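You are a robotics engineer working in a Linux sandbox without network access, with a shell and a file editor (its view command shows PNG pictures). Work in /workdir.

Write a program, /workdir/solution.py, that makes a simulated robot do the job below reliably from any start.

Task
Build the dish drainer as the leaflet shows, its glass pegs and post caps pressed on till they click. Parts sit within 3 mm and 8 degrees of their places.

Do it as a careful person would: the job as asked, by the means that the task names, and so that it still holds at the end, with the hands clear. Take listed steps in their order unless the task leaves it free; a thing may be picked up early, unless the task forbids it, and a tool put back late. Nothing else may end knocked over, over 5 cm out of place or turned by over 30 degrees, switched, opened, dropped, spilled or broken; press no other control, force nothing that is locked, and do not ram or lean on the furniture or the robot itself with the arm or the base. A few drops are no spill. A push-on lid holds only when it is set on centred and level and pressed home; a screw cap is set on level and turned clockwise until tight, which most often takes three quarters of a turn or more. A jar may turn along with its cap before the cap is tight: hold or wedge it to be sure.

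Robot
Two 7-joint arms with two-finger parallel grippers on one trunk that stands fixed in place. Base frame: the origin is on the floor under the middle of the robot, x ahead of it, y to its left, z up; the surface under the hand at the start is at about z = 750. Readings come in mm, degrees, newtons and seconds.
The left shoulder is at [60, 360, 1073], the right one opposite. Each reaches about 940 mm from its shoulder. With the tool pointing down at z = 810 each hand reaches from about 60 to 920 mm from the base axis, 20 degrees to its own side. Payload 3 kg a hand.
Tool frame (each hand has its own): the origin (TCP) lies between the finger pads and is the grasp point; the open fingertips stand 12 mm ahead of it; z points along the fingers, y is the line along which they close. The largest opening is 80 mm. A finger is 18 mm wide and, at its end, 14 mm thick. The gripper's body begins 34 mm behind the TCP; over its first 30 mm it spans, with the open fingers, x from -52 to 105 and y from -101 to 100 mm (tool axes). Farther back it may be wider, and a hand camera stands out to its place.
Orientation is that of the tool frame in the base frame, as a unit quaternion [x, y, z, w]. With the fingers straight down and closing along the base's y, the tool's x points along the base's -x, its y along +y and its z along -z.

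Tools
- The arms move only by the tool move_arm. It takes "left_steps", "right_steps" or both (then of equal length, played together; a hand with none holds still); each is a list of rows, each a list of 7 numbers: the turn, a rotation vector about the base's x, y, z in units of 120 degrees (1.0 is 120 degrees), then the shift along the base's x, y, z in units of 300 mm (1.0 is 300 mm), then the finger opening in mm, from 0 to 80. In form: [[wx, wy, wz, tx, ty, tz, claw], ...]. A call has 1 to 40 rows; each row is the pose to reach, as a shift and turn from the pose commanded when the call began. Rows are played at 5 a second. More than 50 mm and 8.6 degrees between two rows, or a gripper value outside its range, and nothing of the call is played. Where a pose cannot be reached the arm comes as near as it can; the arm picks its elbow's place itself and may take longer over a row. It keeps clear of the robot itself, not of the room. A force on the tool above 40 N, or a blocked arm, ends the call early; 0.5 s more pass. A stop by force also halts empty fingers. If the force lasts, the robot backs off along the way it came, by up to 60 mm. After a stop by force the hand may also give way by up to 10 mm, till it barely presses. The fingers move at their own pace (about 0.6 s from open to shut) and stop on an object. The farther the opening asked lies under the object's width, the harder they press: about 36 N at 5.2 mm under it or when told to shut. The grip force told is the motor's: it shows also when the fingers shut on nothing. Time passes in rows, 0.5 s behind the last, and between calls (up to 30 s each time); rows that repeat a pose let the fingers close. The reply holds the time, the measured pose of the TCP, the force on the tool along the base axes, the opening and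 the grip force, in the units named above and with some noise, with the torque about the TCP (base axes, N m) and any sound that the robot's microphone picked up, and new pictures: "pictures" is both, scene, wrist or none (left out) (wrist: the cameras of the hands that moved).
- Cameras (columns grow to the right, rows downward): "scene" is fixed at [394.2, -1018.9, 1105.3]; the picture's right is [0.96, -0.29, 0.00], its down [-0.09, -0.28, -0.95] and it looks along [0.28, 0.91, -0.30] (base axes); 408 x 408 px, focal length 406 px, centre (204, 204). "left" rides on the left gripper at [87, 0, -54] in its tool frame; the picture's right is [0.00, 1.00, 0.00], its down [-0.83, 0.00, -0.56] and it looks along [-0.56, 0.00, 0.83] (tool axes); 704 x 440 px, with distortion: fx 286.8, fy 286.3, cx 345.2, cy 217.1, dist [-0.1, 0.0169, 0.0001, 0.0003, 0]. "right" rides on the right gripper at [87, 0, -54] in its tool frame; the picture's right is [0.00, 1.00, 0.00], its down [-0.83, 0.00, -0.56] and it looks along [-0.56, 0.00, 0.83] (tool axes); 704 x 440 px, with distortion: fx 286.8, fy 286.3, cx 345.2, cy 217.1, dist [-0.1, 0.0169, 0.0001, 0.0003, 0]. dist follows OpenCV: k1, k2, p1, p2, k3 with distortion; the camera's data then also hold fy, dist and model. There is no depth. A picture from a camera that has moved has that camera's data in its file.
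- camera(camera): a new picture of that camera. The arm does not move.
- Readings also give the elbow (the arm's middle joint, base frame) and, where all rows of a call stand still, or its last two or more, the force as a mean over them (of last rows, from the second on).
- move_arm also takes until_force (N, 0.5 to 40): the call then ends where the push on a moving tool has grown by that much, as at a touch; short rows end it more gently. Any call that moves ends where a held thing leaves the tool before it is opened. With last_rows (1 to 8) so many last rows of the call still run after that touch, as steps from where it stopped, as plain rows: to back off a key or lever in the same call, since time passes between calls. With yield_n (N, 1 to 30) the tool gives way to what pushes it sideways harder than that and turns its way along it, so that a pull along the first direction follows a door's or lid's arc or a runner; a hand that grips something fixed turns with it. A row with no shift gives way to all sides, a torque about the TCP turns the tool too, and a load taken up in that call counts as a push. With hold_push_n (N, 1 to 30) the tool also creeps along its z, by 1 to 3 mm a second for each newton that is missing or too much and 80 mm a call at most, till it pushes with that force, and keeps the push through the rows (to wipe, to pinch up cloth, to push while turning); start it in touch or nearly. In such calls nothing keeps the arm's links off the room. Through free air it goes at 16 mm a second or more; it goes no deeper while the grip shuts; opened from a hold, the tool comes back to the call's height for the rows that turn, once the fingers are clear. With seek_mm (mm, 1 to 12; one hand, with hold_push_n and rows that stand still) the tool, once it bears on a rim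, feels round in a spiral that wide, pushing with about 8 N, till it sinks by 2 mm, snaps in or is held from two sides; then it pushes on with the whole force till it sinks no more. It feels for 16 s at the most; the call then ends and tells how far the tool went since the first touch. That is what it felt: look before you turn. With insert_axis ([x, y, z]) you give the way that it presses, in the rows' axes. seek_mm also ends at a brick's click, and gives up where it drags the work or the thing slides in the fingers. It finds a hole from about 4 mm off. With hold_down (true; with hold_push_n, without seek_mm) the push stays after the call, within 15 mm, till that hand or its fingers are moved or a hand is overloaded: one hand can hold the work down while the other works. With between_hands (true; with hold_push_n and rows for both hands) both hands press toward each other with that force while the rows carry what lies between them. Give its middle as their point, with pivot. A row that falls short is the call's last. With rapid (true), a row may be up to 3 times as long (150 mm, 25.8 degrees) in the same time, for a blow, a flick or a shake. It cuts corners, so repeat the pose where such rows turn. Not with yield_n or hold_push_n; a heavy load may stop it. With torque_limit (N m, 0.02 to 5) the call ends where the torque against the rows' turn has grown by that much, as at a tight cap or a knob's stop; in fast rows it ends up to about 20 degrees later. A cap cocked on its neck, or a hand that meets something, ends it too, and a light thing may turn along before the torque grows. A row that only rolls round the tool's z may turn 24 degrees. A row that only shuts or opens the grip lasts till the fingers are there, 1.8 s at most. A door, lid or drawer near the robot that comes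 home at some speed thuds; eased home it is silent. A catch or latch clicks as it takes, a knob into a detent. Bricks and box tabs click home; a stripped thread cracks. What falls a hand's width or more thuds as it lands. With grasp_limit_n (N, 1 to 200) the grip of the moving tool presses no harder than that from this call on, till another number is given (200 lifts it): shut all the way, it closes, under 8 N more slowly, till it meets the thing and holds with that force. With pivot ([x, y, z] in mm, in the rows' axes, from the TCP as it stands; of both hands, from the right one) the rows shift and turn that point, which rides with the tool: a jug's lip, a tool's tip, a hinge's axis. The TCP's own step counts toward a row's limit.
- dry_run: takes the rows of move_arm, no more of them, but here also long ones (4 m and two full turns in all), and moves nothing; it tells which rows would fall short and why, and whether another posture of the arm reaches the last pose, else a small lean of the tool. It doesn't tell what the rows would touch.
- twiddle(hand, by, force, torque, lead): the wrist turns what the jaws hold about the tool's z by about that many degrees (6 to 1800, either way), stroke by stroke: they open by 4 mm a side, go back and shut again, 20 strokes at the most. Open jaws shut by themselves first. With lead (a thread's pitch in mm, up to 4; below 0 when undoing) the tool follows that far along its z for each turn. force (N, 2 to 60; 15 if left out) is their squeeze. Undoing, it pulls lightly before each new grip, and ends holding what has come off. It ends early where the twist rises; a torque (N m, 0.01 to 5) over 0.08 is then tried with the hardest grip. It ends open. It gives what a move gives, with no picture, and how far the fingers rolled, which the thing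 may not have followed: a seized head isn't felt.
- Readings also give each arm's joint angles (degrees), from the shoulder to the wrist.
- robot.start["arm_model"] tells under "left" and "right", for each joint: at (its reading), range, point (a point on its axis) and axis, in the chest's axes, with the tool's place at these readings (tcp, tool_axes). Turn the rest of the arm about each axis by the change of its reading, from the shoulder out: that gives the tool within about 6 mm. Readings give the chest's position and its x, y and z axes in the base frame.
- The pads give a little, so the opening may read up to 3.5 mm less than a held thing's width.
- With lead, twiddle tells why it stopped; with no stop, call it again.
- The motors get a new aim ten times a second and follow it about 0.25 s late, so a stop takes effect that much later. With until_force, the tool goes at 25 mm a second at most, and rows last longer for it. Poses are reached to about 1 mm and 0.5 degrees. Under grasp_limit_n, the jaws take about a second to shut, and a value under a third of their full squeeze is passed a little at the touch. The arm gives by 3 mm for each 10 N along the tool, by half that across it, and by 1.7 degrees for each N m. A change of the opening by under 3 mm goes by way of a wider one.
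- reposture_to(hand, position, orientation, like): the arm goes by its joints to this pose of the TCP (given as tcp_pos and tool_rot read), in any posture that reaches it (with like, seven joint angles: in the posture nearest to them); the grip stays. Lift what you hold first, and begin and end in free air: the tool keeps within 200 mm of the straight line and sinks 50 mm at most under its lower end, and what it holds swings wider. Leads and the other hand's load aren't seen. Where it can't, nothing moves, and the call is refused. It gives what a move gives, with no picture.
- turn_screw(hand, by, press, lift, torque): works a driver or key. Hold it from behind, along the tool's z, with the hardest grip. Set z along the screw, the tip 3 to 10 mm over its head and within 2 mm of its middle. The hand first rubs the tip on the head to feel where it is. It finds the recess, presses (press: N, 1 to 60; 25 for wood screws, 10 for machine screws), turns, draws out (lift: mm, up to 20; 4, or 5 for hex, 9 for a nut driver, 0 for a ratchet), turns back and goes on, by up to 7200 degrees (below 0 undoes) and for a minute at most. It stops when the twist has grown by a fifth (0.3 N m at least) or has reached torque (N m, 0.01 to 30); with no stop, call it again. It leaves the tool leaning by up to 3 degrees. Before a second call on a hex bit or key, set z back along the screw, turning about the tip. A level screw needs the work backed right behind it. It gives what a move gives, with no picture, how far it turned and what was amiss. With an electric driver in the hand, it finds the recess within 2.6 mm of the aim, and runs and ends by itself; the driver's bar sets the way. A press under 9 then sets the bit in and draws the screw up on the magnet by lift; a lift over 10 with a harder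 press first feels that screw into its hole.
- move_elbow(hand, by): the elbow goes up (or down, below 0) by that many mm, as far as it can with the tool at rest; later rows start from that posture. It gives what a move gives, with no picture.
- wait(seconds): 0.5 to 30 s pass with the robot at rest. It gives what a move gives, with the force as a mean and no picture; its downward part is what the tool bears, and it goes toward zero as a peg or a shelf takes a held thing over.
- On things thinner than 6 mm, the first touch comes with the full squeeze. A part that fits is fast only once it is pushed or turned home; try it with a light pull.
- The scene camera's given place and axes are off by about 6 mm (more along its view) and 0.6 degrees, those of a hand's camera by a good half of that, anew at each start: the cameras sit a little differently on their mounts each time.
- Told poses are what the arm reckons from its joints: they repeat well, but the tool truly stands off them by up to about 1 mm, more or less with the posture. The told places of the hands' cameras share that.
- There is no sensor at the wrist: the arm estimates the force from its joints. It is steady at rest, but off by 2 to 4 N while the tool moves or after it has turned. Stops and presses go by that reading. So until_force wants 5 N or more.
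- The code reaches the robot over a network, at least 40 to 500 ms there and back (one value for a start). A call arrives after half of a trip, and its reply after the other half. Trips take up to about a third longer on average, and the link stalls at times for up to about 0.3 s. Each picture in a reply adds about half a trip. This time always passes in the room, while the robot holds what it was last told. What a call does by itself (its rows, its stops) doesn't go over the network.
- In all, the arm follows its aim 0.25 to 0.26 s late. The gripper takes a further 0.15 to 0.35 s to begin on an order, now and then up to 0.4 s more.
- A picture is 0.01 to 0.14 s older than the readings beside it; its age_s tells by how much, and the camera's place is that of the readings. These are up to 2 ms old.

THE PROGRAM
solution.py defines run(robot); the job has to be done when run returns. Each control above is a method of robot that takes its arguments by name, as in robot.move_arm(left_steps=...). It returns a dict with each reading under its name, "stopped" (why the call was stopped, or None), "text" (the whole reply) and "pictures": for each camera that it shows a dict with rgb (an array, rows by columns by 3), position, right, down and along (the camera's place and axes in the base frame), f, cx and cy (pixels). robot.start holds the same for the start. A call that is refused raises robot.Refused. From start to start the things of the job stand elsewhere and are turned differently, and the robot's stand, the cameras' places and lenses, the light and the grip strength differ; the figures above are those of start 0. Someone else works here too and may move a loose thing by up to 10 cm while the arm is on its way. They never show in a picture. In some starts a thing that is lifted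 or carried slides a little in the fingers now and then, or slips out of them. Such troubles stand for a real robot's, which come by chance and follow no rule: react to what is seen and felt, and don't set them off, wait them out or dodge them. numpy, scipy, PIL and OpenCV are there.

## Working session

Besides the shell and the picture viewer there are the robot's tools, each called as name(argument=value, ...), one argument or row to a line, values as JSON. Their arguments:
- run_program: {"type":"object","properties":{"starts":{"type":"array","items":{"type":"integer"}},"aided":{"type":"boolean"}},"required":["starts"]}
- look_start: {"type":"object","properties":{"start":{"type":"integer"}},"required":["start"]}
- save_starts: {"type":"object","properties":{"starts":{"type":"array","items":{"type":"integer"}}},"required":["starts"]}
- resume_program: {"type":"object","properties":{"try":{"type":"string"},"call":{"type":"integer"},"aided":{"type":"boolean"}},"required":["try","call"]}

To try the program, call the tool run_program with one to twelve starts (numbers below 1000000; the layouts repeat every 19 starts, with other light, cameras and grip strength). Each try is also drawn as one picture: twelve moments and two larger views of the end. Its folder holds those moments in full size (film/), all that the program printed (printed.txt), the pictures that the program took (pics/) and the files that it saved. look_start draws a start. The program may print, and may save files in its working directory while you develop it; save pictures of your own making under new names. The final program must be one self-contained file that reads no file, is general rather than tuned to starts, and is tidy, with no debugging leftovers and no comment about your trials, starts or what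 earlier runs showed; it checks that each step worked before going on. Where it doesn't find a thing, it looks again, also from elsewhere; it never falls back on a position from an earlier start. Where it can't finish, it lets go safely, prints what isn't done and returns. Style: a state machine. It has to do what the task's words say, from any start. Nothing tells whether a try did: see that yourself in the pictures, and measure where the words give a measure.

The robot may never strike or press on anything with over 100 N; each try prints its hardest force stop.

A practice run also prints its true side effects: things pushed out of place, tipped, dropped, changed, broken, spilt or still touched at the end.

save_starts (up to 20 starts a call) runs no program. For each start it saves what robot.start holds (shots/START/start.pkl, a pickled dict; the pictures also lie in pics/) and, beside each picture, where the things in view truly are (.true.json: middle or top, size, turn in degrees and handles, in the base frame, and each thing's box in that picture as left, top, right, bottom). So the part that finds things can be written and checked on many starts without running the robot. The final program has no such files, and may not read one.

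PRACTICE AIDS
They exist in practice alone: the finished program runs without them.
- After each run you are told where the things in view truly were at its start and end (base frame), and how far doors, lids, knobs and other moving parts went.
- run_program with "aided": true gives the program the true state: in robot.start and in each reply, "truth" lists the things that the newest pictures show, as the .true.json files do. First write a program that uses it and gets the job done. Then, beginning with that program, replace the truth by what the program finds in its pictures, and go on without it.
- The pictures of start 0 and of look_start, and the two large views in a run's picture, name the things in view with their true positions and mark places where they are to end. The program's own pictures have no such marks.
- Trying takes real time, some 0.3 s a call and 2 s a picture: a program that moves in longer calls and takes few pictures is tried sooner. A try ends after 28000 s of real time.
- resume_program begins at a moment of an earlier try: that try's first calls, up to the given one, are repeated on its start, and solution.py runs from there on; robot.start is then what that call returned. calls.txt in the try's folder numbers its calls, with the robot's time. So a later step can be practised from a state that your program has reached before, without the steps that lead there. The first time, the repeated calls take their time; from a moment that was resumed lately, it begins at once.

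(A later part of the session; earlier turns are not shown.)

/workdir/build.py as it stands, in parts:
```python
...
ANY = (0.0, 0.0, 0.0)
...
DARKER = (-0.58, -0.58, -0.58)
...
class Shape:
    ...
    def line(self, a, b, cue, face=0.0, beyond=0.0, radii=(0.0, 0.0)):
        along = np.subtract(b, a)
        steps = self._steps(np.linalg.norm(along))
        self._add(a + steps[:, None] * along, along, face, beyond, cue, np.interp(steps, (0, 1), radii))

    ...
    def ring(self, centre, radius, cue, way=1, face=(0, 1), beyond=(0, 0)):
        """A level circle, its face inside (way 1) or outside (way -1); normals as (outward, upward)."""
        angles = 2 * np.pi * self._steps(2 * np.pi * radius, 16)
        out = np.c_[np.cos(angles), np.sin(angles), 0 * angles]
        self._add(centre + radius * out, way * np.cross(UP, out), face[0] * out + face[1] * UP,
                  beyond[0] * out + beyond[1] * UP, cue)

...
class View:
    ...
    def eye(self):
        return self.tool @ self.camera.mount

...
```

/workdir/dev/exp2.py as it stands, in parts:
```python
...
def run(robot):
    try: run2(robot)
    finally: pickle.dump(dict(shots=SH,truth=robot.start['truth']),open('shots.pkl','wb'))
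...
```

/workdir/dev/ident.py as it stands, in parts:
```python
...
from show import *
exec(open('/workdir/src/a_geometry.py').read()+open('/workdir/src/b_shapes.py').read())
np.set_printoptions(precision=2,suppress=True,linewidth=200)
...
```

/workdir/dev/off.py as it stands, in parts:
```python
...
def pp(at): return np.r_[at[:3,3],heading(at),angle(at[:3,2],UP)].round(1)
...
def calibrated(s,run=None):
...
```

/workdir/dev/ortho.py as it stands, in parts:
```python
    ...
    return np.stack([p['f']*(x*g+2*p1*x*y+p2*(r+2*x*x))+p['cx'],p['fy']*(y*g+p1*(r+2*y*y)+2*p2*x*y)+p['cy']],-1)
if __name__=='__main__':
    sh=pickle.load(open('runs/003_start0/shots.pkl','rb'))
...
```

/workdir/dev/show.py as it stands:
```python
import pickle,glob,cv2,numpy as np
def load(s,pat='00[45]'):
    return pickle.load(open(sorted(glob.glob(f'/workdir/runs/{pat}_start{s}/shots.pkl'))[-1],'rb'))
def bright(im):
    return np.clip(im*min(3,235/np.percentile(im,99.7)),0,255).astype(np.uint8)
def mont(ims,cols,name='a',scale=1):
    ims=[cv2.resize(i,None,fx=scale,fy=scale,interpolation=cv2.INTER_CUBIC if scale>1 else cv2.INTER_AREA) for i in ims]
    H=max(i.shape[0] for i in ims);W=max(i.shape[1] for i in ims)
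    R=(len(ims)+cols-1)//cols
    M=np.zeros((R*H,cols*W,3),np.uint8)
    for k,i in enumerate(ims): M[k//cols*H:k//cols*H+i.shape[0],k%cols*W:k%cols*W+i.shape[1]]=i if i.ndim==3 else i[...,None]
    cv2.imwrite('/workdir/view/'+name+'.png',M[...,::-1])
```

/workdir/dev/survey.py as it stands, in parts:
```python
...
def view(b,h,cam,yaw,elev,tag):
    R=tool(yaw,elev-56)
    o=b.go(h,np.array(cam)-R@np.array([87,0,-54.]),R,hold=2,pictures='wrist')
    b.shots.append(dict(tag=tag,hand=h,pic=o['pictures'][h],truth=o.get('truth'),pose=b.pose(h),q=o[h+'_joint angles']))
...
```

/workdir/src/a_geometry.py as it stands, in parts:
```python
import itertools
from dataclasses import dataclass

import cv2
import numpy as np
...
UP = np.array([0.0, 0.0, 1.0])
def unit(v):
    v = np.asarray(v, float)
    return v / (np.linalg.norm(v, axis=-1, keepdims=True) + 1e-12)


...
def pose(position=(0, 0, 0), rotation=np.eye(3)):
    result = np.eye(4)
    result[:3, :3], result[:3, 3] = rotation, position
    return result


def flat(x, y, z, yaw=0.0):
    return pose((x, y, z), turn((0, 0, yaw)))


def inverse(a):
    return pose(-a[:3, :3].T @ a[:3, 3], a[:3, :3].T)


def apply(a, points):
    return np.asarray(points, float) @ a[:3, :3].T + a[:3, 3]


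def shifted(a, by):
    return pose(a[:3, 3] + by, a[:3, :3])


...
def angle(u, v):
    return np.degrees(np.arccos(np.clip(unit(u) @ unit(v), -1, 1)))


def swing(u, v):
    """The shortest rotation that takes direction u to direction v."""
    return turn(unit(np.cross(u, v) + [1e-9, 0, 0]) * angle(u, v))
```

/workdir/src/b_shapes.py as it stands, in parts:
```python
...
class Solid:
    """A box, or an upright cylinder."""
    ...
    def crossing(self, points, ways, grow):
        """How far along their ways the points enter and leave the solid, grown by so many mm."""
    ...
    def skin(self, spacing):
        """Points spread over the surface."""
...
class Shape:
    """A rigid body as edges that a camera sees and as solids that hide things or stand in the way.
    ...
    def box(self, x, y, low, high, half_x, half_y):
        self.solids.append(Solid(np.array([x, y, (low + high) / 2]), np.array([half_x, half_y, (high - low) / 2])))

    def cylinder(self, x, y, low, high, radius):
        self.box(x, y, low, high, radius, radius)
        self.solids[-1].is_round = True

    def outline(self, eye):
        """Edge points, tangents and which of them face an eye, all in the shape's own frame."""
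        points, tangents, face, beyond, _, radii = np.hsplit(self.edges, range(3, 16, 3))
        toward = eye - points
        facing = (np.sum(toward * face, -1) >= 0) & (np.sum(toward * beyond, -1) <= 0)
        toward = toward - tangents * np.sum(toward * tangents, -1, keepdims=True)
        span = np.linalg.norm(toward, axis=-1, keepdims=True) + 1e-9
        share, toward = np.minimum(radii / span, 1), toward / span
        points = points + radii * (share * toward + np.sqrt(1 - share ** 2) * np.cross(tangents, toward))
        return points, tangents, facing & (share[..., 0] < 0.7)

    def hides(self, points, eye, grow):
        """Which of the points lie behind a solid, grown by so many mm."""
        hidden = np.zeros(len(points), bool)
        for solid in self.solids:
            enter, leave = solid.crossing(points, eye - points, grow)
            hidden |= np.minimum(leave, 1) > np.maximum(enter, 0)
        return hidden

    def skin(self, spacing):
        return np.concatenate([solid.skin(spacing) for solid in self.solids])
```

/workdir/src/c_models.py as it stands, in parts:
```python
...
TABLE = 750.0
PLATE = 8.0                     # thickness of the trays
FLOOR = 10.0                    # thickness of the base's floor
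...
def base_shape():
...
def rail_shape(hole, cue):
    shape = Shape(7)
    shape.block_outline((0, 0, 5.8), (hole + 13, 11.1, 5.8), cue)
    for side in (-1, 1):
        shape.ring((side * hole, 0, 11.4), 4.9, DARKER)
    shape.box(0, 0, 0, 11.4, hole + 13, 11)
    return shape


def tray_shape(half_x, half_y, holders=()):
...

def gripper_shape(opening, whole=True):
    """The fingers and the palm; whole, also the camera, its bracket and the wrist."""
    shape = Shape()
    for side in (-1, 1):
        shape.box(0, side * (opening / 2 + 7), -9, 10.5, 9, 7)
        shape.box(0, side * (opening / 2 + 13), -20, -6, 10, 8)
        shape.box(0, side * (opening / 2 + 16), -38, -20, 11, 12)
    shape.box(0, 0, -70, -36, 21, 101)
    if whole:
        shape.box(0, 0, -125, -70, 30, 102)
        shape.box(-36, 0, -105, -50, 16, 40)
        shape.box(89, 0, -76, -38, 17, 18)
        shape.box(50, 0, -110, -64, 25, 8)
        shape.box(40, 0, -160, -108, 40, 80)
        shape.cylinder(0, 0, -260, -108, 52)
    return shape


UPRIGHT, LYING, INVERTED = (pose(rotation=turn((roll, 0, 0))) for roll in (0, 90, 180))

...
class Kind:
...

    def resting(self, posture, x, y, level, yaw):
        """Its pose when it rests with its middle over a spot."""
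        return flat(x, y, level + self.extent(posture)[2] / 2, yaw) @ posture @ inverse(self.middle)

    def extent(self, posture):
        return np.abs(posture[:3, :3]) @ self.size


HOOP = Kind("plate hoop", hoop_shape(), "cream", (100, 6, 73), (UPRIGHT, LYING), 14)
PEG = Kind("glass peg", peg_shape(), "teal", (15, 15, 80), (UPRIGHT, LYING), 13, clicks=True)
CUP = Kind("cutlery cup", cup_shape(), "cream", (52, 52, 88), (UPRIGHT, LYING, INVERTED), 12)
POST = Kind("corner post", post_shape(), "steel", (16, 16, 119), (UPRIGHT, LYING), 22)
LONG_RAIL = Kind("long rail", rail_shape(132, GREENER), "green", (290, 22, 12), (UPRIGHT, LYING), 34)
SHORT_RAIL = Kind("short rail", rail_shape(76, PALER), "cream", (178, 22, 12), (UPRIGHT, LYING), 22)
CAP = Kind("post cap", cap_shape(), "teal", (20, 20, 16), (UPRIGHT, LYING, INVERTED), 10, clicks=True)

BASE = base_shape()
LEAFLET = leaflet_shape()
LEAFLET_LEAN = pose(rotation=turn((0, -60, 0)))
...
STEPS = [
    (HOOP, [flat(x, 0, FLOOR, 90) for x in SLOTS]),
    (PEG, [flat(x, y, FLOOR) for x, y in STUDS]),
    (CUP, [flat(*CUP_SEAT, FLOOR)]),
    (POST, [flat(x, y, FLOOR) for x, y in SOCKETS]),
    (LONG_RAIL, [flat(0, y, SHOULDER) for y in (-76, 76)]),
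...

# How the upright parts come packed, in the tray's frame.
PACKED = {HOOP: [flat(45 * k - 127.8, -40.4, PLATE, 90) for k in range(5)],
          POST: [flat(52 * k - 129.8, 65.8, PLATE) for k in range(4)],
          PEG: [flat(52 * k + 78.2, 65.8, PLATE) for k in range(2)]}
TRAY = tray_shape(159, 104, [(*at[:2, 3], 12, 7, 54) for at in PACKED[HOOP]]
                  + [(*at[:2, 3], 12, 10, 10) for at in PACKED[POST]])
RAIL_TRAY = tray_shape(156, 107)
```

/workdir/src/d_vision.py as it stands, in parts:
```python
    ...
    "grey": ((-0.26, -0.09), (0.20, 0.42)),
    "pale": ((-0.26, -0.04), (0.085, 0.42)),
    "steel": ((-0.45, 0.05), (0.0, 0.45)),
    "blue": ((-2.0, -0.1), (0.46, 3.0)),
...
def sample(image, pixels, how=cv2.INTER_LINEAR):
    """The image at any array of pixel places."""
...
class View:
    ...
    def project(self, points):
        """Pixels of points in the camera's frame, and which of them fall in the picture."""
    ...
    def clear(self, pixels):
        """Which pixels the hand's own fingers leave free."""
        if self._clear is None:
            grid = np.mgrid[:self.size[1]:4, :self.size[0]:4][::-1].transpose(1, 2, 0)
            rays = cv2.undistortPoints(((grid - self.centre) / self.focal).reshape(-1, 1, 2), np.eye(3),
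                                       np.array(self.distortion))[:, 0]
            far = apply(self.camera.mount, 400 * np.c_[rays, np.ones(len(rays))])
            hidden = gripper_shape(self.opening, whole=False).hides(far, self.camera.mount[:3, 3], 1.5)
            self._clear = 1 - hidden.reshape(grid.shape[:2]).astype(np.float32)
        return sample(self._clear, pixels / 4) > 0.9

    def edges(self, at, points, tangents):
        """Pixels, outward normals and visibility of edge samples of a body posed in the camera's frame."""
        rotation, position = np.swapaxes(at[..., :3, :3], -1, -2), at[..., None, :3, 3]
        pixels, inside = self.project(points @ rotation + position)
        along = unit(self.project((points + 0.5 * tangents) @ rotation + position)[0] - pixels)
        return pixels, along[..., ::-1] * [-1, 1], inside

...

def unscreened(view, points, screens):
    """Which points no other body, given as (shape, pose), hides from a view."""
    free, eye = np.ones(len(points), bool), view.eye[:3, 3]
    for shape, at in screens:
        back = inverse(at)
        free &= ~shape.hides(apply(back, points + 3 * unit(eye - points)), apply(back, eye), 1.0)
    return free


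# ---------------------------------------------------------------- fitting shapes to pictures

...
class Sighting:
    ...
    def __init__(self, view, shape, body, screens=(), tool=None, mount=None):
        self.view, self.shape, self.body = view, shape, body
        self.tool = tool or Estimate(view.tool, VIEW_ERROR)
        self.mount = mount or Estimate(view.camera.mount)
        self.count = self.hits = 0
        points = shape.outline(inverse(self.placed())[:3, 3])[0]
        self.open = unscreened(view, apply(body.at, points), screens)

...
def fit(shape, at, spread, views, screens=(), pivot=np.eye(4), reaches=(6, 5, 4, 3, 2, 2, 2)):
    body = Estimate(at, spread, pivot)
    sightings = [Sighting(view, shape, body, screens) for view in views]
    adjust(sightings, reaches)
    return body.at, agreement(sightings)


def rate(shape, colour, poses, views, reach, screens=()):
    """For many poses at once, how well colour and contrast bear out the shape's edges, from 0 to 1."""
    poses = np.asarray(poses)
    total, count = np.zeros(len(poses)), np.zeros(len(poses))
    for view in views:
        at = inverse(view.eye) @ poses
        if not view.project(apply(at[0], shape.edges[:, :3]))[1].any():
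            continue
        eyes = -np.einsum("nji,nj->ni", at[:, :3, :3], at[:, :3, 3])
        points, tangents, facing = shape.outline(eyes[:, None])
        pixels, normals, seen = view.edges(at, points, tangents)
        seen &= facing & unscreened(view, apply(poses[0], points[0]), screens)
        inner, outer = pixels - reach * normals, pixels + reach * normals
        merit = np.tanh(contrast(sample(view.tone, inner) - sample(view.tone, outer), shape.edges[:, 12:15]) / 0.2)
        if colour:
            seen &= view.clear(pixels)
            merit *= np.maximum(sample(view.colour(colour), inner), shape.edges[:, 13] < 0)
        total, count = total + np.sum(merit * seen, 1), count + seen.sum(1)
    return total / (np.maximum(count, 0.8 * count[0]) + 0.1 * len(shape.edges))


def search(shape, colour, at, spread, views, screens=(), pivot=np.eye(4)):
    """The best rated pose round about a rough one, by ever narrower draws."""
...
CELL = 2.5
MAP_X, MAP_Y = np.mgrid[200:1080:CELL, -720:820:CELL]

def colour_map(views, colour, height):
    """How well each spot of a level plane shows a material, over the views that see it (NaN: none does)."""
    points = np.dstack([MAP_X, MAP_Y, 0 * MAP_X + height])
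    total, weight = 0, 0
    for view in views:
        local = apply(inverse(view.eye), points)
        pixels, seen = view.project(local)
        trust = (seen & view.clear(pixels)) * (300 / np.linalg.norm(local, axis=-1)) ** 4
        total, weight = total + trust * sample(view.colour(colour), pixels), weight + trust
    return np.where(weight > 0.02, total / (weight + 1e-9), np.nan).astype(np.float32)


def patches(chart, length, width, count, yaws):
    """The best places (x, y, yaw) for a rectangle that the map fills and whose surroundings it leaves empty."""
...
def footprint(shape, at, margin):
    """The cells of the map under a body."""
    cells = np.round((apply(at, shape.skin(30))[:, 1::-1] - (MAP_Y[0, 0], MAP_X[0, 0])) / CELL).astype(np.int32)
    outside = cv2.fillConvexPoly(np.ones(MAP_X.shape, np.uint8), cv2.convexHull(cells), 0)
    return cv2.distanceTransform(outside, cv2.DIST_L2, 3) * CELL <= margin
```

View /workdir/view/a.png

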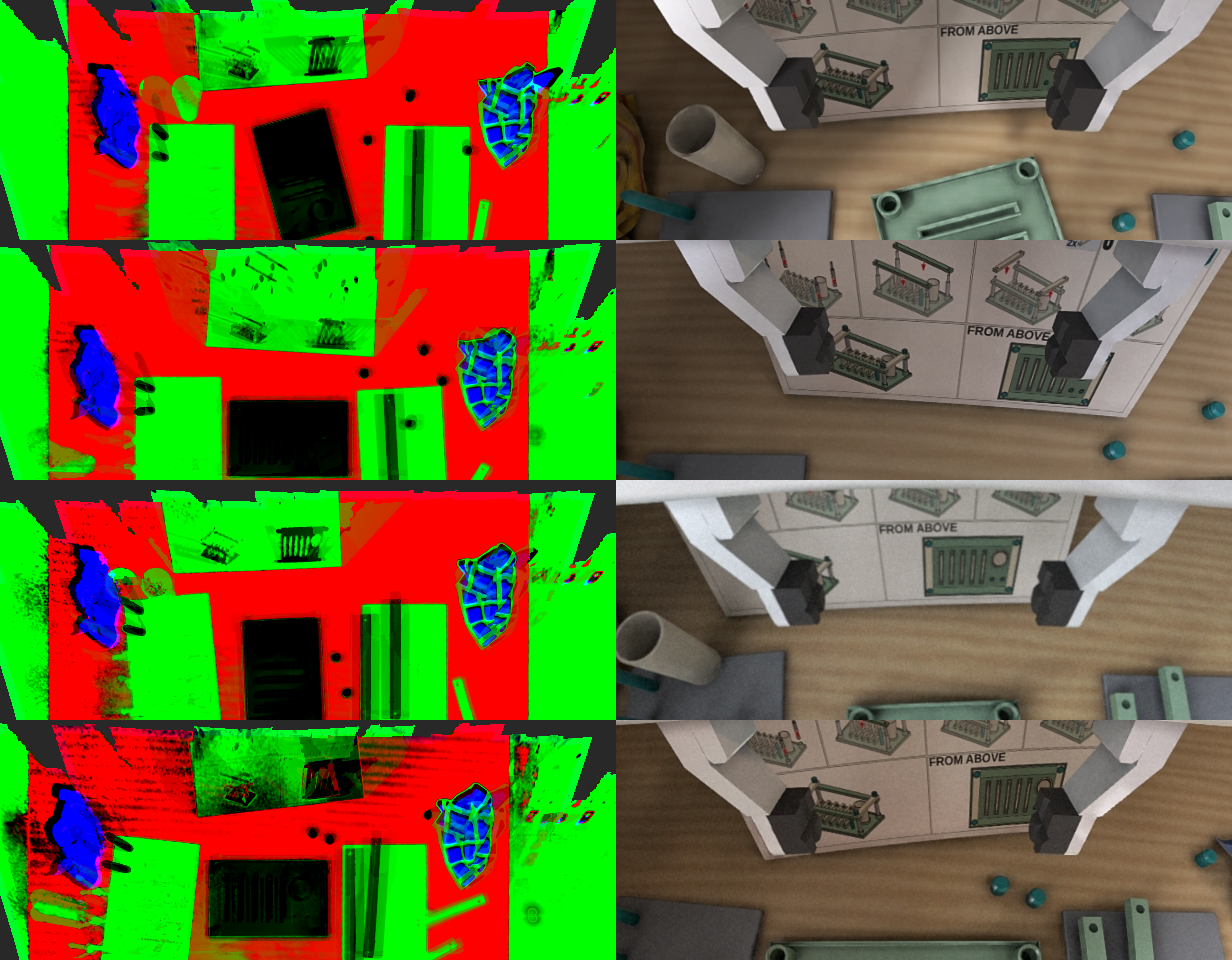

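```bash
cd /workdir && python - <<'EOF'
p='src/c_models.py';s=open(p).read()
s=s.replace('''RAIL_TRAY = tray_shape(156, 107)
''','''RAIL_TRAY = tray_shape(154, 104, [(x, y, 8, 4, 15) for x in (-75, 85) for y in (30, 82)]
                       + [(x, y, 8, 4, 15) for x in (-105, -5) for y in (-80, -28)])
''')
a=s.index('def gripper_shape');b=s.index('UPRIGHT, LYING')
s=s[:a]+'''def finger_shape(opening):
    shape = Shape()
    for side in (-1, 1):
        shape.box(0, side * (opening / 2 + 7), 9.6, 12, 6.5, 7)
        shape.box(0, side * (opening / 2 + 7), -9, 9.6, 9, 7)
        shape.box(0, side * (opening / 2 + 13), -20, -8, 10, 8)
        shape.box(0, side * (opening / 2 + 16), -38, -20, 11, 12)
    return shape


def hand_shape():
    """The palm, the camera with its bracket, and the wrist."""
    shape = Shape()
    shape.box(0, 0, -70, -36, 21, 101)
    shape.box(0, 0, -125, -70, 30, 108)
    shape.box(-36, 0, -105, -50, 16, 40)
    shape.box(89, 0, -76, -38, 17, 18)
    shape.box(50, 0, -110, -64, 25, 8)
    shape.box(40, 0, -160, -108, 40, 80)
    shape.cylinder(0, 0, -260, -108, 52)
    return shape


'''+s[b:]
s=s.replace('''BASE = base_shape()
''','''HAND = hand_shape()
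BASE = base_shape()
''')
s=s.replace('''    def resting(self''','''    @cached_property
    def hull(self):
        """The room that it takes up."""
        shape = Shape()
        if self.is_round:
            shape.cylinder(0, 0, 0, self.size[2], self.size[0] / 2)
        else:
            shape.box(0, 0, 0, self.size[2], self.size[0] / 2, self.size[1] / 2)
        return shape

    def resting(self''')
s=s.replace('(52, 52, 88)','(54, 54, 88)')
s=s.replace('''# How the upright parts''','''COUNT = {kind: len(seats) for kind, seats in STEPS}

# How the upright parts''').replace(''']

COUNT''',''']
COUNT''')
open(p,'w').write(s)
p='src/a_geometry.py';s=open(p).read()
s=s.replace('from dataclasses import dataclass\n','from dataclasses import dataclass\nfrom functools import cached_property\n')
s=s.replace('''    return np.asarray(points, float) @ a[:3, :3].T + a[:3, 3]
''','''    return np.asarray(points, float) @ a[:3, :3].T + a[:3, 3]


def apply_each(poses, points):
    return points @ np.swapaxes(poses[..., :3, :3], -1, -2) + poses[..., None, :3, 3]
''')
open(p,'w').write(s)
p='src/d_vision.py';s=open(p).read()
s=s.replace('''            hidden = gripper_shape(self.opening, whole=False).hides(far, self.camera.mount[:3, 3], 1.5)
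''','''            gripper = finger_shape(self.opening)
            gripper.solids.append(HAND.solids[0])
            hidden = gripper.hides(far, self.camera.mount[:3, 3], 1.0)
''')
s=s.replace('''        rotation, position = np.swapaxes(at[..., :3, :3], -1, -2), at[..., None, :3, 3]
        pixels, inside = self.project(points @ rotation + position)
        along = unit(self.project((points + 0.5 * tangents) @ rotation + position)[0] - pixels)
''','''        pixels, inside = self.project(apply_each(at, points))
        along = unit(self.project(apply_each(at, points + 0.5 * tangents))[0] - pixels)
''')
s=s.replace('''    "pale": ((-0.26, -0.04), (0.085, 0.42)),
''','')
open(p,'w').write(s)
p='src/b_shapes.py';s=open(p).read()
s=s.replace('''    def outline(self''','''    def join(self, other, at):
        """Take in another shape, turned by whole quarters about z."""
        edges = other.edges.copy()
        edges[:, :12] = (edges[:, :12].reshape(-1, 3) @ at[:3, :3].T).reshape(-1, 12)
        edges[:, :3] += at[:3, 3]
        self.edges = np.vstack([self.edges, edges])
        self.solids += [Solid(apply(at, s.centre), np.abs(at[:3, :3]) @ s.half, s.is_round) for s in other.solids]

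    def outline(self''')
open(p,'w').write(s)
EOF
cat > src/e_scene.py <<'EOF'
class Relief:
    """The height of whatever stands on each spot, on a grid twice as fine as the maps."""
    STEP = CELL / 2
    ORIGIN = np.array([MAP_X[0, 0], MAP_Y[0, 0]])

    def __init__(self, ground, bodies):
        self.layers = [np.kron(ground, np.ones((2, 2))).astype(np.float32)]
        for shape, at in bodies:
            for solid in shape.solids:
                self._raise(solid, at)

    def _cells(self, points):
        cells = np.round((points[..., :2] - self.ORIGIN) / self.STEP).astype(int)
        return np.clip(cells, 0, np.array(self.layers[0].shape) - 1)

    def _raise(self, solid, at):
        low, high = self._cells(apply(at, solid.centre) + np.outer((-1, 1), np.abs(at[:3, :3]) @ solid.half))
        window = np.s_[low[0]:high[0] + 1, low[1]:high[1] + 1]
        spots = np.dstack([*(np.mgrid[window] * self.STEP + self.ORIGIN[:, None, None]), 0 * self.layers[0][window]])
        enter, leave = solid.crossing(apply(inverse(at), spots), at[2, :3], 0)
        self.layers[0][window] = np.maximum(self.layers[0][window], leave * (leave > enter))

    def height(self, points, margin=0.0):
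        """The greatest height within about so many mm of each point."""
        index = int(round(margin / self.STEP))
        while len(self.layers) <= index:
            form = cv2.MORPH_RECT if len(self.layers) % 2 == 0 else cv2.MORPH_CROSS
            self.layers.append(cv2.dilate(self.layers[-1], cv2.getStructuringElement(form, (3, 3))))
        cells = self._cells(np.asarray(points))
        return self.layers[index][cells[..., 0], cells[..., 1]]

    def depth(self, points, margin):
        """How far each set of points has to rise to be clear."""
        return (self.height(points, margin) - points[..., 2]).max(-1)


# ---------------------------------------------------------------- what stands where

@dataclass(eq=False)
class Part:
    kind: Kind
    at: np.ndarray
    merit: float = 0.0
    failures: int = 0

    @property
    def centre(self):
        return (self.at @ self.kind.middle)[:3, 3]

    @property
    def tilt(self):
        return angle(self.at[:3, 2], UP)

    @property
    def pivot(self):
        """The frame at its middle that is level, with x along its length."""
        length = self.at[:3, 2] if self.kind.is_round else self.at[:3, 0]
        return inverse(self.at) @ flat(*self.centre, np.degrees(np.arctan2(length[1], length[0])))

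    def overlaps(self, other):
        points = apply(inverse(other.at) @ self.at, self.kind.hull.skin(6))
        enter, leave = other.kind.hull.solids[0].crossing(points, UP, 2)
        return np.mean((enter < 0) & (leave > 0)) > 0.2


class Scene:
    """The table, the things that stay where they are, the drainer so far, and the loose parts."""

    def __init__(self):
        self.base = None
        self.ground = self.table = None
        self.trays, self.leaflet = [], []
        self.loose = []
        self.fitted = []            # (kind, seat)

    def bodies(self, without=None, hulls=False):
        """All that stands on the table, as (shape, pose)."""
        parts = [(part.kind, part.at) for part in self.loose if part is not without]
        parts += [(kind, self.base @ seat) for kind, seat in self.fitted]
        return [(BASE, self.base), *self.trays, *self.leaflet] + [(k.hull if hulls else k.shape, at) for k, at in parts]

    def relief(self, without=None):
        return Relief(self.ground, self.bodies(without, hulls=True))

    def stock(self, kind):
        return [part for part in self.loose if part.kind is kind]

    def missing(self, kind):
        return COUNT[kind] - len(self.stock(kind)) - sum(fitted is kind for fitted, _ in self.fitted)

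    def find_base(self, views):
        """Look for the base all over the table."""
        tries = []
        for x, y, yaw in patches(colour_map(views, "green", TABLE + FLOOR), 300, 190, 1, range(0, 180, 3)):
            tries += [search(BASE, None, flat(x, y, TABLE, yaw + k), (4, 4, 0, 0, 0, 1.5), views) for k in (0, 180)]
        if not tries:
            return False
        best = tries[rate(BASE, None, tries, views, 2).argmax()]
        at, quality = fit(BASE, best, (5, 5, 0, 0, 0, 2), views)
        if quality > 0.35:
            self.base = at
        return quality > 0.35

    def chart_room(self, views):
        """Find the table's edges, the wall with its window sill, the trays, the leaflet and the cloths."""
        wood = colour_map(views, "wood", TABLE)
        bare = ndimage.binary_opening(wood > 0.6, iterations=3)
        rows, columns = MAP_X[bare.sum(1) > 40, 0], MAP_Y[0, bare.sum(0) > 40]
        front, right, wall = rows.min(), columns.min(), columns.max()
        self.table = (MAP_X > front) & (MAP_Y > right) & (MAP_Y < wall)
        self.ground = np.full(MAP_X.shape, TABLE)
        self.ground[(MAP_Y > wall - 55) & (MAP_X < front + 130)] = TABLE + 250
        self.ground[MAP_Y > wall] = TABLE + 2000

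        self.trays = []
        spots = patches(colour_map(views, "grey", TABLE + PLATE) * self.table, 312, 208, 2, range(-30, 31, 3))
        for shape, (x, y, yaw) in zip((TRAY, RAIL_TRAY), sorted(spots, key=lambda spot: -spot[1])):
            self.trays.append((shape, search(shape, "grey", flat(x, y, TABLE, yaw), (8, 8, 0, 0, 0, 2), views)))
        self.refit_trays(views)

        covered = np.nan_to_num(1 - wood, nan=1) * (MAP_X > front + 380)
        tries = [flat(x, y, TABLE, yaw) for x in np.arange(380, 560, 5) + front
                 for y in np.arange(right + 210, wall - 210, 10) for yaw in range(-20, 21, 2)]
        sheet, around = np.mgrid[4:40:8, -200:201:20, :1], np.mgrid[-36:0:8, -200:201:20, :1]
        beside = np.mgrid[-10:30:2, -222:223:444, :1]
        merit = 0
        for points, weight in ((sheet, 2), (around, -1), (beside, -0.5)):
            cells = (apply_each(np.array(tries), points.reshape(3, -1).T)[..., :2] - Relief.ORIGIN) / CELL
            merit = merit + weight * sample(covered, cells[..., ::-1]).mean(1)
        at = search(LEAFLET, None, tries[merit.argmax()] @ LEAFLET_LEAN, (3, 8, 0, 0, 0, 1), views,
                    pivot=inverse(LEAFLET_LEAN))
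        self.leaflet = [(LEAFLET, at)]

        for colour in ("blue", "yellow"):
            cloth = ndimage.binary_closing(colour_map(views, colour, TABLE + 12) * self.table > 0.5, iterations=4)
            inside = ndimage.distance_transform_edt(ndimage.binary_opening(cloth, iterations=3)) * CELL
            self.ground = np.maximum(self.ground, TABLE + np.minimum(4 * inside, 45))

    def refit_trays(self, views):
        screens = [(part.kind.hull, part.at) for part in self.loose]
        self.trays = [(shape, fit(shape, at, (5, 5, 0, 0, 0, 2), views, screens)[0]) for shape, at in self.trays]

    def refine(self, part, views, spread, screens):
        """Fit a part to the pictures, level if it very nearly is, and rate the outcome."""
        shape = part.kind.shape
        part.at, quality = fit(shape, part.at, spread, views, screens, part.pivot, (5, 4, 3, 2, 2))
        if part.tilt < (1 if part.kind.size[0] > 150 else 12 if part.kind is CAP else 3):
            upright = pose(part.centre, swing(part.at[:3, 2], UP) @ part.at[:3, :3]) @ inverse(part.kind.middle)
            part.at, quality = fit(shape, upright, np.multiply(spread, (1, 1, 1, 0, 0, 1)), views, screens,
                                   reaches=(3, 2, 2))
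        part.merit = (quality + rate(shape, part.kind.colour, [part.at], views, 2, screens)[0]) / 2
        return part

    def guesses(self, kind, views, count):
        """Rough poses of a kind of part, from where its colour shows."""
        relief = Relief(self.ground, [(BASE, self.base), *self.trays])
        open_ground = ndimage.binary_dilation(self.table, iterations=25) & (self.ground < TABLE + 500)
        for shape, at in self.leaflet:
            open_ground &= ~footprint(shape, shifted(at, (25, 0, 0)), 0)
        for part in self.loose:
            if part.kind.colour == kind.colour:
                open_ground &= ~footprint(part.kind.hull, part.at, 3)
        if kind.colour == "green":
            open_ground &= ~footprint(BASE, self.base, 3)
        for posture in kind.postures:
            length, width, height = kind.extent(posture)
            chart = colour_map(views, kind.colour, TABLE + 6 + height / 2) * open_ground
            yaws = [0] if abs(length - width) < 1 else range(0, 180, 45 if length < 30 > width else 3)
            for x, y, yaw in patches(chart, length, width, count, yaws):
                level = min(relief.height((x, y)), TABLE + 25)
                turns = [0] if posture is not LYING or length > 150 else range(0, 360, 90 if kind in (CAP, HOOP) else 180)
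                for more in turns:
                    yield kind.resting(posture, x, y, level, yaw + more)

    def find(self, kind, views):
        """Add the parts of a kind that the pictures show and that are not known yet."""
        screens = self.bodies()
        tray = [at for shape, at in self.trays if shape is TRAY]
        packed = [Part(kind, at @ place) for at in tray for place in PACKED.get(kind, ())]
        self._adopt([self.refine(part, views, (2, 2, 0.3, 0.5, 0.5, 1), screens) for part in packed])
        if self.missing(kind):
            found = [Part(kind, at) for at in self.guesses(kind, views, self.missing(kind) + 1)]
            for part in found:
                spread = (4, 4, 5, 12, 3, 2) if kind.size[0] > 150 else (4, 4, 4, 10, 10, 15)
                part.at = search(kind.shape, kind.colour, part.at, spread, views, screens, part.pivot)
                self.refine(part, views, spread, screens)
            self._adopt(found)

    def _adopt(self, parts):
        self.tried = parts
        for part in sorted(parts, key=lambda part: -part.merit):
            if part.merit > 0.3 and self.missing(part.kind) and not any(part.overlaps(other) for other in self.loose):
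                self.loose.append(part)


EOF
cd dev; export OMP_NUM_THREADS=1; cat > det.py <<'EOF'
from off import *
from multiprocessing import Pool
def one(s):
    D,c,vs,B=calibrated(s);sv=vs[:8];t0=time.time();sc=Scene();sc.base=B;sc.chart_room(sv);o=f'{s} L{pp(sc.leaflet[0][1])[[0,1,3]].round()} {fit(LEAFLET,sc.leaflet[0][1],(2,2,2,0,0,0),sv)[1]:.1f}'
    for k in (HOOP,POST,PEG,LONG_RAIL,SHORT_RAIL,CUP,CAP):
        sc.find(k,sv);st=sc.stock(k);T=[t for t in D['truth'] if t['name']==k.name]
        e=[min([np.linalg.norm(p.centre-t['centre']) for p in st]+[99]) for t in T]
        rest=[p.merit for p in sc.tried if not any(p.overlaps(q) for q in sc.loose)]
        o+=f" | {k.name.split()[-1] if 'rail' not in k.name else k.name[:2]}{'!'*sc.missing(k)} {max(e+[0]):.0f} m{min([p.merit for p in st]+[1]):.2f}"+(f"/{max(rest):.2f}" if rest else '')+''.join(f' t{p.tilt:.0f}' for p in st if p.tilt>8)
    pickle.dump((sc.base,sc.ground,sc.table,[a for _,a in sc.trays],sc.leaflet[0][1],[(p.kind.name,p.at) for p in sc.loose]),open(f'cache/scene{s}.pkl','wb'))
    return o.replace('0.','.')+f' {time.time()-t0:.0f}s'
if __name__=='__main__':
    for o in Pool(2).imap(one,[int(a) for a in sys.argv[1:]] or range(19)):print(o)
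EOF
python det.py
```

```text
0 L[907. -76.   2.] .9 | hoop 1 m.69 | post 0 m.77 | peg 0 m.81 | lo 1 m.72 | sh 1 m.93/.37 | cup 99 m.52/.49 t117 | cap 0 m.82/.20 t12 43s
1 L[868. 112.   5.] .7 | hoop 1 m.65 | post 1 m.72 | peg 1 m.93 | lo 1 m.71 | sh 1 m.93/.37 | cup 99 m.49/.33 t100 | cap 0 m.86/.24 42s
2 L[908.  29.  1.] .9 | hoop 1 m.59 | post 1 m.81 | peg 1 m.88 | lo 1 m.63/.28 | sh 1 m.92/.29 | cup 99 m.47/.26 t123 | cap 0 m.83/.13 t25 t16 42s
3 L[914. -32.  -3.] .9 | hoop 1 m.65 | post 1 m.72 | peg 1 m.89 | lo 1 m.66 | sh 1 m.94/.31 | cup 99 m.41/.35 t54 | cap 0 m.84/.13 t73 43s
4 L[816.  -8.  1.] 1.0 | hoop 1 m.50 | post 1 m.70 | peg 1 m.85 | lo 1 m.63 | sh 1 m.90/.51 | cup 99 m.55/.40 t156 | cap 0 m.76 t71 45s
5 L[80.  94.  -4.] .8 | hoop 1 m.41 | post 1 m.73 | peg 1 m.95 | lo 1 m.65 t10 | sh 1 m.85/.45 | cup 99 m.58/.44 t97 | cap 0 m.87/.26 46s
6 L[885.  13.  -5.] 1.0 | hoop 1 m.69 | post 1 m.64 | peg 0 m.87 | lo 0 m.73/.36 | sh 0 m.95/.35 | cup 99 m.49/.47 t104 | cap 0 m.88/.33 48s
7 L[84.  93.  -1.] .9 | hoop 1 m.69 | post 1 m.75 | peg 1 m.95 | lo 1 m.68 | sh 1 m.92/.49 | cup 90 m.61/.50 t111 | cap 0 m.86/.26 49s
8 L[913. 199.  -4.] .8 | hoop 1 m.53 | post 1 m.71 | peg 1 m.94 | lo 1 m.62/.34 t12 | sh 1 m.83/.65 t19 | cup 99 m.54/.48 t105 | cap 0 m.83 t18 46s
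9 L[854. 176.   2.] .7 | hoop 1 m.56 | post 1 m.71 | peg 1 m.93 | lo 1 m.66 | sh 1 m.90/.55 | cup 99 m.51/.43 t82 | cap 0 m.83/.29 47s
10 L[84.   7.  -5.] 1.0 | hoop 1 m.62 | post 1 m.75 | peg 0 m.80 | lo 1 m.74 t30 | sh 0 m.95/.58 | cup 99 m.46/.46 t127 | cap 0 m.79 t81 45s
11 L[89. 192.  -3.] .8 | hoop 1 m.66 | post 1 m.65 | peg 1 m.94 | lo 1 m.67/.25 | sh 1 m.90/.37 | cup 99 m.52/.31 t102 | cap 0 m.87/.39 53s
12 L[858. 118.   7.] 1.0 | hoop 1 m.65 | post 1 m.73 | peg 1 m.93 | lo 1 m.68 | sh 0 m.78/.35 | cup 21 m.46/.38 t102 | cap 0 m.86 49s
13 L[857. -54.  -3.] .9 | hoop 1 m.65 | post 1 m.71 | peg 1 m.86 | lo 1 m.63/.24 | sh 99 m.61/.41 | cup 1 m.86/.54 | cap 0 m.74/.25 t75 t13 t16 48s
14 L[885.  91.  -6.] .8 | hoop 1 m.68 | post 1 m.71 | peg 0 m.87 | lo 1 m.57 | sh 2 m.82/.34 t8 | cup 99 m.45/.43 t94 | cap 0 m.69/.17 t82 t40 45s
15 L[913.  51.   1.] .9 | hoop 1 m.64 | post 1 m.74 | peg 0 m.56 | lo 1 m.63 | sh 1 m.88/.73 | cup 99 m.59/.49 t160 | cap 0 m.82 43s
16 L[914.  16.  -2.] 1.0 | hoop 1 m.62 | post 0 m.74 | peg 0 m.87 | lo 1 m.68 | sh 1 m.81/.74 | cup 99 m.59/.55 t115 | cap 0 m.80/.23 t83 47s
17 L[758.  37.   3.] .9 | hoop 1 m.62 | post 1 m.80 | peg 1 m.93 | lo 0 m.75 | sh 0 m.90/.36 t10 | cup 99 m.53/.44 t101 | cap 0 m.79/.08 42s
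18 L[85. 165.  -6.] .8 | hoop 1 m.76 | post 1 m.73 | peg 1 m.92 | lo 1 m.57 | sh 1 m.90/.75 | cup 1 m.83/.44 | cap 0 m.84 50s
```

```bash
cd /workdir/dev; export OMP_NUM_THREADS=1; cat > t.py <<'EOF'
from off import *
ims=[]
for s in (0,2,5,7,11,12,16,17):
    D,c,vs,B=calibrated(s);t=[t for t in D['truth'] if t['name']==CUP.name][0]
    v=min(vs[4:8],key=lambda v:np.linalg.norm(v.eye[:2,3]+[50,0]-t['centre'][:2]))
    uv=v.project(apply(inverse(v.eye),t['centre']))[0];g=np.mgrid[-75:75,-75:75][::-1].transpose(1,2,0)+uv
    ims.append(np.vstack([sample(bright(v.rgb),g),(sample(np.dstack([v.colour(n) for n in('wood','cream','grey')]),g)*255).astype(np.uint8)]))
mont(ims,8)
EOF
python t.py
```

```text
(no output)
```

View /workdir/view/a.png

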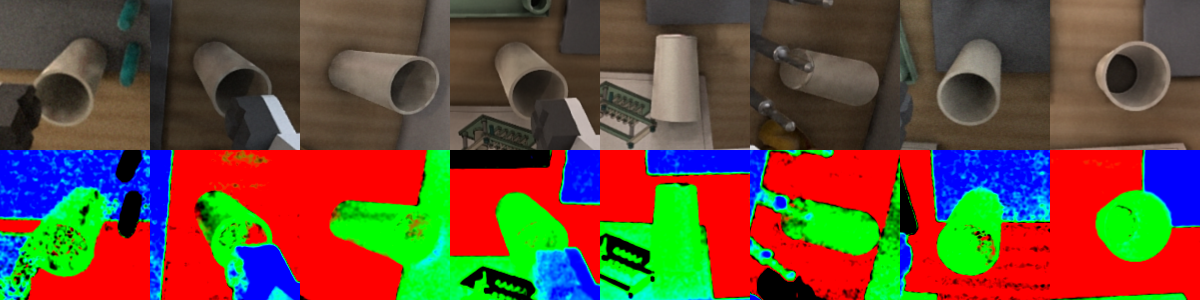

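```bash
cd /workdir && python - <<'EOF'
p='src/d_vision.py';s=open(p).read()
a=s.index('def unscreened');b=s.index('# ---------------------------------------------------------------- fitting')
s=s[:a]+'''def unscreened(eye, points, screens):
    """Which points no body, given as (shape, pose), hides from an eye."""
    free, rays = np.ones(len(points), bool), unit(points - eye)
    for shape, at in screens:
        centre, radius = shape.bounds
        near = free & (np.linalg.norm(np.cross(rays, apply(at, centre) - eye), axis=1) < radius)
        if near.any():
            back = inverse(at)
            free[near] = ~shape.hides(apply(back, points[near] - 3 * rays[near]), apply(back, eye), 1.0)
    return free


def best_views(views, point, count=4):
    """The nearest views that have a point in the picture."""
    showing = [view for view in views if view.project(apply(inverse(view.eye), point))[1]]
    return sorted(showing, key=lambda view: np.linalg.norm(view.eye[:3, 3] - point))[:count]


'''+s[b:]
s=s.replace('unscreened(view, apply(body.at','unscreened(view.eye[:3, 3], apply(body.at').replace('unscreened(view, apply(poses','unscreened(view.eye[:3, 3], apply(poses')
s=s.replace('def colour_map(views, colour, height):','def colour_map(views, colour, height, screens=()):')
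s=s.replace('''        trust = (seen & view.clear(pixels))''','''        seen[seen] = unscreened(view.eye[:3, 3], points[seen], screens)
        trust = (seen & view.clear(pixels))''')
open(p,'w').write(s)
p='src/b_shapes.py';s=open(p).read()
s=s.rstrip()+'''

    @cached_property
    def bounds(self):
        """Centre and radius of a ball round the solids."""
        points = self.skin(1000)
        return (points.min(0) + points.max(0)) / 2, np.linalg.norm(np.ptp(points, axis=0)) / 2


'''
open(p,'w').write(s)
p='src/e_scene.py';s=open(p).read()
a=s.index('        open_ground = ndimage');b=s.index('        for part in self.loose:\n            if part.kind.colour')
s=s[:a]+'''        open_ground = ndimage.binary_dilation(self.table, iterations=1 if kind.is_round else 30)
        open_ground &= (self.ground < TABLE + 500) & ~footprint(*self.leaflet[0], 0)
'''+s[b:]
s=s.replace('''            chart = colour_map(views, kind.colour, TABLE + 6 + height / 2) * open_ground
''','''            chart = open_ground * np.minimum(*(colour_map(views, kind.colour, TABLE + 5 + share * height, self.leaflet)
                                               for share in (0.25, 0.8)))
''')
s=s.replace('''                part.at = search(kind.shape, kind.colour, part.at, spread, views, screens, part.pivot)
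                self.refine(part, views, spread, screens)
''','''                near = best_views(views, part.centre)
                part.at = search(kind.shape, kind.colour, part.at, spread, near, screens, part.pivot)
                self.refine(part, near, spread, screens)
''').replace("self.refine(part, views, (2, 2, 0.3, 0.5, 0.5, 1), screens) for part in packed])","self.refine(part, best_views(views, part.centre), (2, 2, 0.3, 0.5, 0.5, 1), screens)\n                     for part in packed])")
s=s.replace('(4, 4, 4, 10, 10, 15)','(5, 5, 5, 12, 15, 15)').replace('self.missing(kind) + 1)','self.missing(kind) + 2)')
open(p,'w').write(s)
EOF
cd dev; sed -i "s/o.replace('0.','.')/o.replace('m0.','m.')/" det.py; export OMP_NUM_THREADS=1; python det.py | cut -d'|' -f1,5- 
```

```text
0 L[907. -76.   2.] 0.9 | lo 1 m.72 | sh 1 m.93/0.34 | cup 0 m.90/0.40 | cap 0 m.75 t21 38s
1 L[868. 112.   5.] 0.7 | lo 1 m.75 | sh 1 m.91/0.35 | cup 1 m.85/0.31 | cap 0 m.86/0.22 36s
2 L[908.  29.  10.] 0.9 | lo 1 m.65/0.25 | sh 1 m.92/0.31 | cup 1 m.83/0.44 | cap 0 m.79/0.29 t27 39s
3 L[914. -32.  -3.] 0.9 | lo 3 m.64 t20 | sh 1 m.94/0.29 | cup 1 m.83/0.51 | cap 0 m.90/0.12 38s
4 L[816.  -8.  10.] 1.0 | lo 2 m.67/0.20 | sh 1 m.90/0.36 | cup 14 m.55/0.41 t18 | cap 0 m.76/0.12 t50 36s
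5 L[800.  94.  -4.] 0.8 | lo 1 m.68/0.24 t10 t8 | sh 2 m.85/0.34 | cup 1 m.82/0.38 | cap 0 m.84/0.26 36s
6 L[885.  13.  -5.] 1.0 | lo 0 m.73/0.14 | sh 0 m.92/0.36 | cup 1 m.84/0.30 | cap 0 m.88/0.30 39s
7 L[840.  93.  -1.] 0.9 | lo 1 m.72/0.13 | sh 1 m.91/0.34 | cup 1 m.90/0.35 | cap 0 m.76/0.20 t27 t177 38s
8 L[913. 199.  -4.] 0.8 | lo 1 m.62 t15 | sh 1 m.79/0.34 t16 | cup 12 m.62/0.39 t12 | cap 0 m.83/0.35 t18 39s
9 L[854. 176.   2.] 0.7 | lo 1 m.74/0.09 | sh 1 m.92/0.28 | cup 0 m.92/0.45 | cap 0 m.83/0.41 40s
10 L[840.   7.  -5.] 1.0 | lo 1 m.74 t31 | sh 0 m.95/0.29 | cup 1 m.86/0.44 | cap 0 m.78/0.25 t178 39s
11 L[890. 192.  -3.] 0.8 | lo 1 m.69 | sh 1 m.91/0.28 | cup 3 m.63/0.40 t46 | cap 0 m.86/0.30 39s
12 L[858. 118.   7.] 1.0 | lo 1 m.70/0.19 t9 | sh 1 m.81/0.30 | cup 0 m.74/0.54 t88 | cap 0 m.31/0.28 t100 40s
13 L[857. -54.  -3.] 0.9 | lo 1 m.64/0.22 | sh 1 m.92/0.30 | cup 1 m.90/0.53 | cap 0 m.84 t12 41s
14 L[885.  91.  -6.] 0.8 | lo 2 m.61/0.18 | sh 2 m.82/0.27 t8 | cup 1 m.83/0.54 | cap 0 m.74/0.22 t85 t25 41s
15 L[913.  51.   1.] 0.9 | lo 1 m.65/0.19 | sh 1 m.88/0.25 | cup 9 m.72/0.54 | cap 0 m.80/0.35 42s
16 L[914.  16.  -2.] 1.0 | lo 1 m.72/0.23 t8 | sh 1 m.92/0.23 | cup 0 m.93/0.37 | cap 0 m.84/0.18 41s
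17 L[758.  37.   3.] 0.9 | lo 1 m.69 t15 | sh 0 m.90/0.35 t10 | cup 0 m.88/0.38 | cap 0 m.80/0.25 40s
18 L[850. 165.  -6.] 0.8 | lo 1 m.59/0.08 t9 | sh 1 m.88/0.30 | cup 1 m.85/0.42 | cap 0 m.76/0.37 t20 40s
```

```bash
cd /workdir && python - <<'EOF'
p='src/e_scene.py';s=open(p).read()
a=s.index('    def refine(');b=s.index('    def guesses')
s=s[:a]+s[b:]
a=s.index('    def find(');
s=s[:a]+'''    def find(self, kind, views):
        """Add the parts of a kind that the pictures show and that are not known yet."""
        screens = self.bodies()
        packed = [Part(kind, at @ place) for shape, at in self.trays if shape is TRAY for place in PACKED.get(kind, ())]
        self._adopt([part.fitted(best_views(views, part.centre), (2, 2, 0.3, 0, 0, 1), screens) for part in packed])
        if self.missing(kind):
            rough = [Part(kind, at) for at in self.guesses(kind, views, self.missing(kind) + 2)]
            rough = sorted((part.searched(views, kind.slack(False), screens) for part in rough), key=lambda p: -p.merit)
            self._adopt([part.settled(views, screens) for part in rough[:4 * self.missing(kind) + 1]])

    def _adopt(self, parts):
        self.tried = parts
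        for part in sorted(parts, key=lambda part: -part.merit):
            if part.merit > 0.3 and self.missing(part.kind) and not any(part.overlaps(other) for other in self.loose):
                self.loose.append(part)


'''
s=s.replace('''        return np.mean((enter < 0) & (leave > 0)) > 0.2
''','''        return np.mean((enter < 0) & (leave > 0)) > 0.2

    def searched(self, views, spread, screens):
        """The part at the best rated pose round about."""
        shape, colour, views = self.kind.shape, self.kind.colour, best_views(views, self.centre)
        at = search(shape, colour, self.at, spread, views, screens, self.pivot)
        return Part(self.kind, at, rate(shape, colour, [at], views, 2, screens)[0])

    def fitted(self, views, spread, screens):
        """The part with its edges drawn onto those of the pictures."""
        shape, colour, views = self.kind.shape, self.kind.colour, best_views(views, self.centre)
        at, quality = fit(shape, self.at, spread, views, screens, self.pivot, (5, 4, 3, 2, 2))
        return Part(self.kind, at, (quality + rate(shape, colour, [at], views, 2, screens)[0]) / 2)

    def settled(self, views, screens):
        """The part resting squarely, unless the pictures clearly show it propped on something."""
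        square = self.fitted(views, self.kind.slack(False), screens)
        if square.merit > 0.9:
            return square
        spread = self.kind.slack(True)
        propped = square.searched(views, spread, screens).fitted(views, spread, screens)
        propped.merit -= 0.04
        return max(square, propped, key=lambda part: part.merit)
''').replace("part.fitted(best_views(views, part.centre), (2","part.fitted(views, (2")
s=s.replace('''                turns = [0] if posture is not LYING or length > 150 else range(0, 360, 90 if kind in (CAP, HOOP) else 180)
                for more in turns:
''','''                ends_differ = posture is LYING and length < 150
                for more in range(0, 360, 90 if kind in (CAP, HOOP) else 180) if ends_differ else [0]:
''')
open(p,'w').write(s)
p='src/c_models.py';s=open(p).read()
s=s.replace('''    def extent(self''','''    def slack(self, propped):
        """How far a rough pose may be off, with x along its length."""
        if self.size[0] > 150:
            return 4, 4, 5, 12 * propped, 3, 2
        return 5, 5, 5, 10 * propped, 15 * propped, 15

    def extent(self''')
s=s.replace('''        shape.ring((side * hole, 0, 11.4), 4.9, DARKER)
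''','''        shape.ring((side * hole, 0, 11.4), 4.9, DARKER)
        shape.line((side * hole, side * 10.8, 11.5), (-side * hole, side * 10.8, 11.5), ANY, (0, side, -0.25))
''')
open(p,'w').write(s)
EOF
cd dev; export OMP_NUM_THREADS=1; python det.py | cut -d'|' -f1,5- | sed 's/L\[.*\] ...//' ; python -c "
import det,cProfile,pstats
cProfile.run('det.one(3)','/tmp/p');pstats.Stats('/tmp/p').sort_stats('cumtime').print_stats(14)" | tail -16 | cut -c1-110
```

```text
0  | lo 1 m.72 | sh 1 m.91/0.36 | cup 0 m.90/0.41 | cap 0 m.80 55s
1  | lo 1 m.75 | sh 1 m.91/0.38 | cup 1 m.88/0.25 | cap 0 m.86 52s
2  | lo 1 m.67/0.22 | sh 1 m.86/0.28 | cup 1 m.83/0.32 | cap 0 m.79 57s
3  | lo 0 m.74 | sh 1 m.94/0.27 | cup 1 m.83/0.55 | cap 0 m.90 55s
4  | lo 1 m.71/0.34 | sh 1 m.89/0.37 | cup 2 m.74/0.34 | cap 0 m.75 56s
5  | lo 1 m.65 | sh 2 m.85/0.32 | cup 1 m.82 | cap 0 m.86 54s
6  | lo 0 m.75/0.27 | sh 0 m.92/0.34 | cup 1 m.85/0.22 | cap 0 m.88 58s
7  | lo 1 m.73 | sh 1 m.91/0.40 | cup 1 m.91/0.33 | cap 0 m.84 57s
8  | lo 1 m.59 | sh 1 m.78/0.40 t18 | cup 9 m.62 t11 | cap 0 m.84 54s
9  | lo 1 m.71 | sh 1 m.90/0.28 | cup 0 m.91/0.46 | cap 0 m.83 54s
10  | lo 1 m.71 t29 | sh 0 m.90/0.33 | cup 1 m.87/0.43 | cap 0 m.87 54s
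11  | lo 1 m.70 | sh 1 m.91/0.25 | cup 1 m.80/0.36 t55 | cap 0 m.87 54s
12  | lo 1 m.66/0.23 | sh 1 m.78/0.32 | cup 1 m.72/0.55 t90 | cap! 0 m.80 56s
13  | lo 1 m.69 | sh 1 m.88/0.39 | cup 1 m.90/0.55 | cap 0 m.84 58s
14  | lo 2 m.67 | sh 1 m.88/0.31 | cup 1 m.83/0.53 | cap 0 m.69 t86 56s
15  | lo 1 m.69/0.22 | sh 1 m.89/0.31 | cup 0 m.89 | cap 0 m.81 t90 57s
16  | lo 1 m.67/0.25 | sh 1 m.92/0.25 | cup 0 m.93 | cap 0 m.84 53s
17  | lo 1 m.76 | sh 0 m.89/0.46 t9 | cup 0 m.88/0.33 | cap 0 m.81 52s
18  | lo 1 m.59/0.33 | sh 1 m.85/0.37 | cup 1 m.85/0.39 | cap 0 m.81 53s
Still running in the background as job /tmp/bash_jobs.1000/a7c308af39a1 (pid 2510).
```

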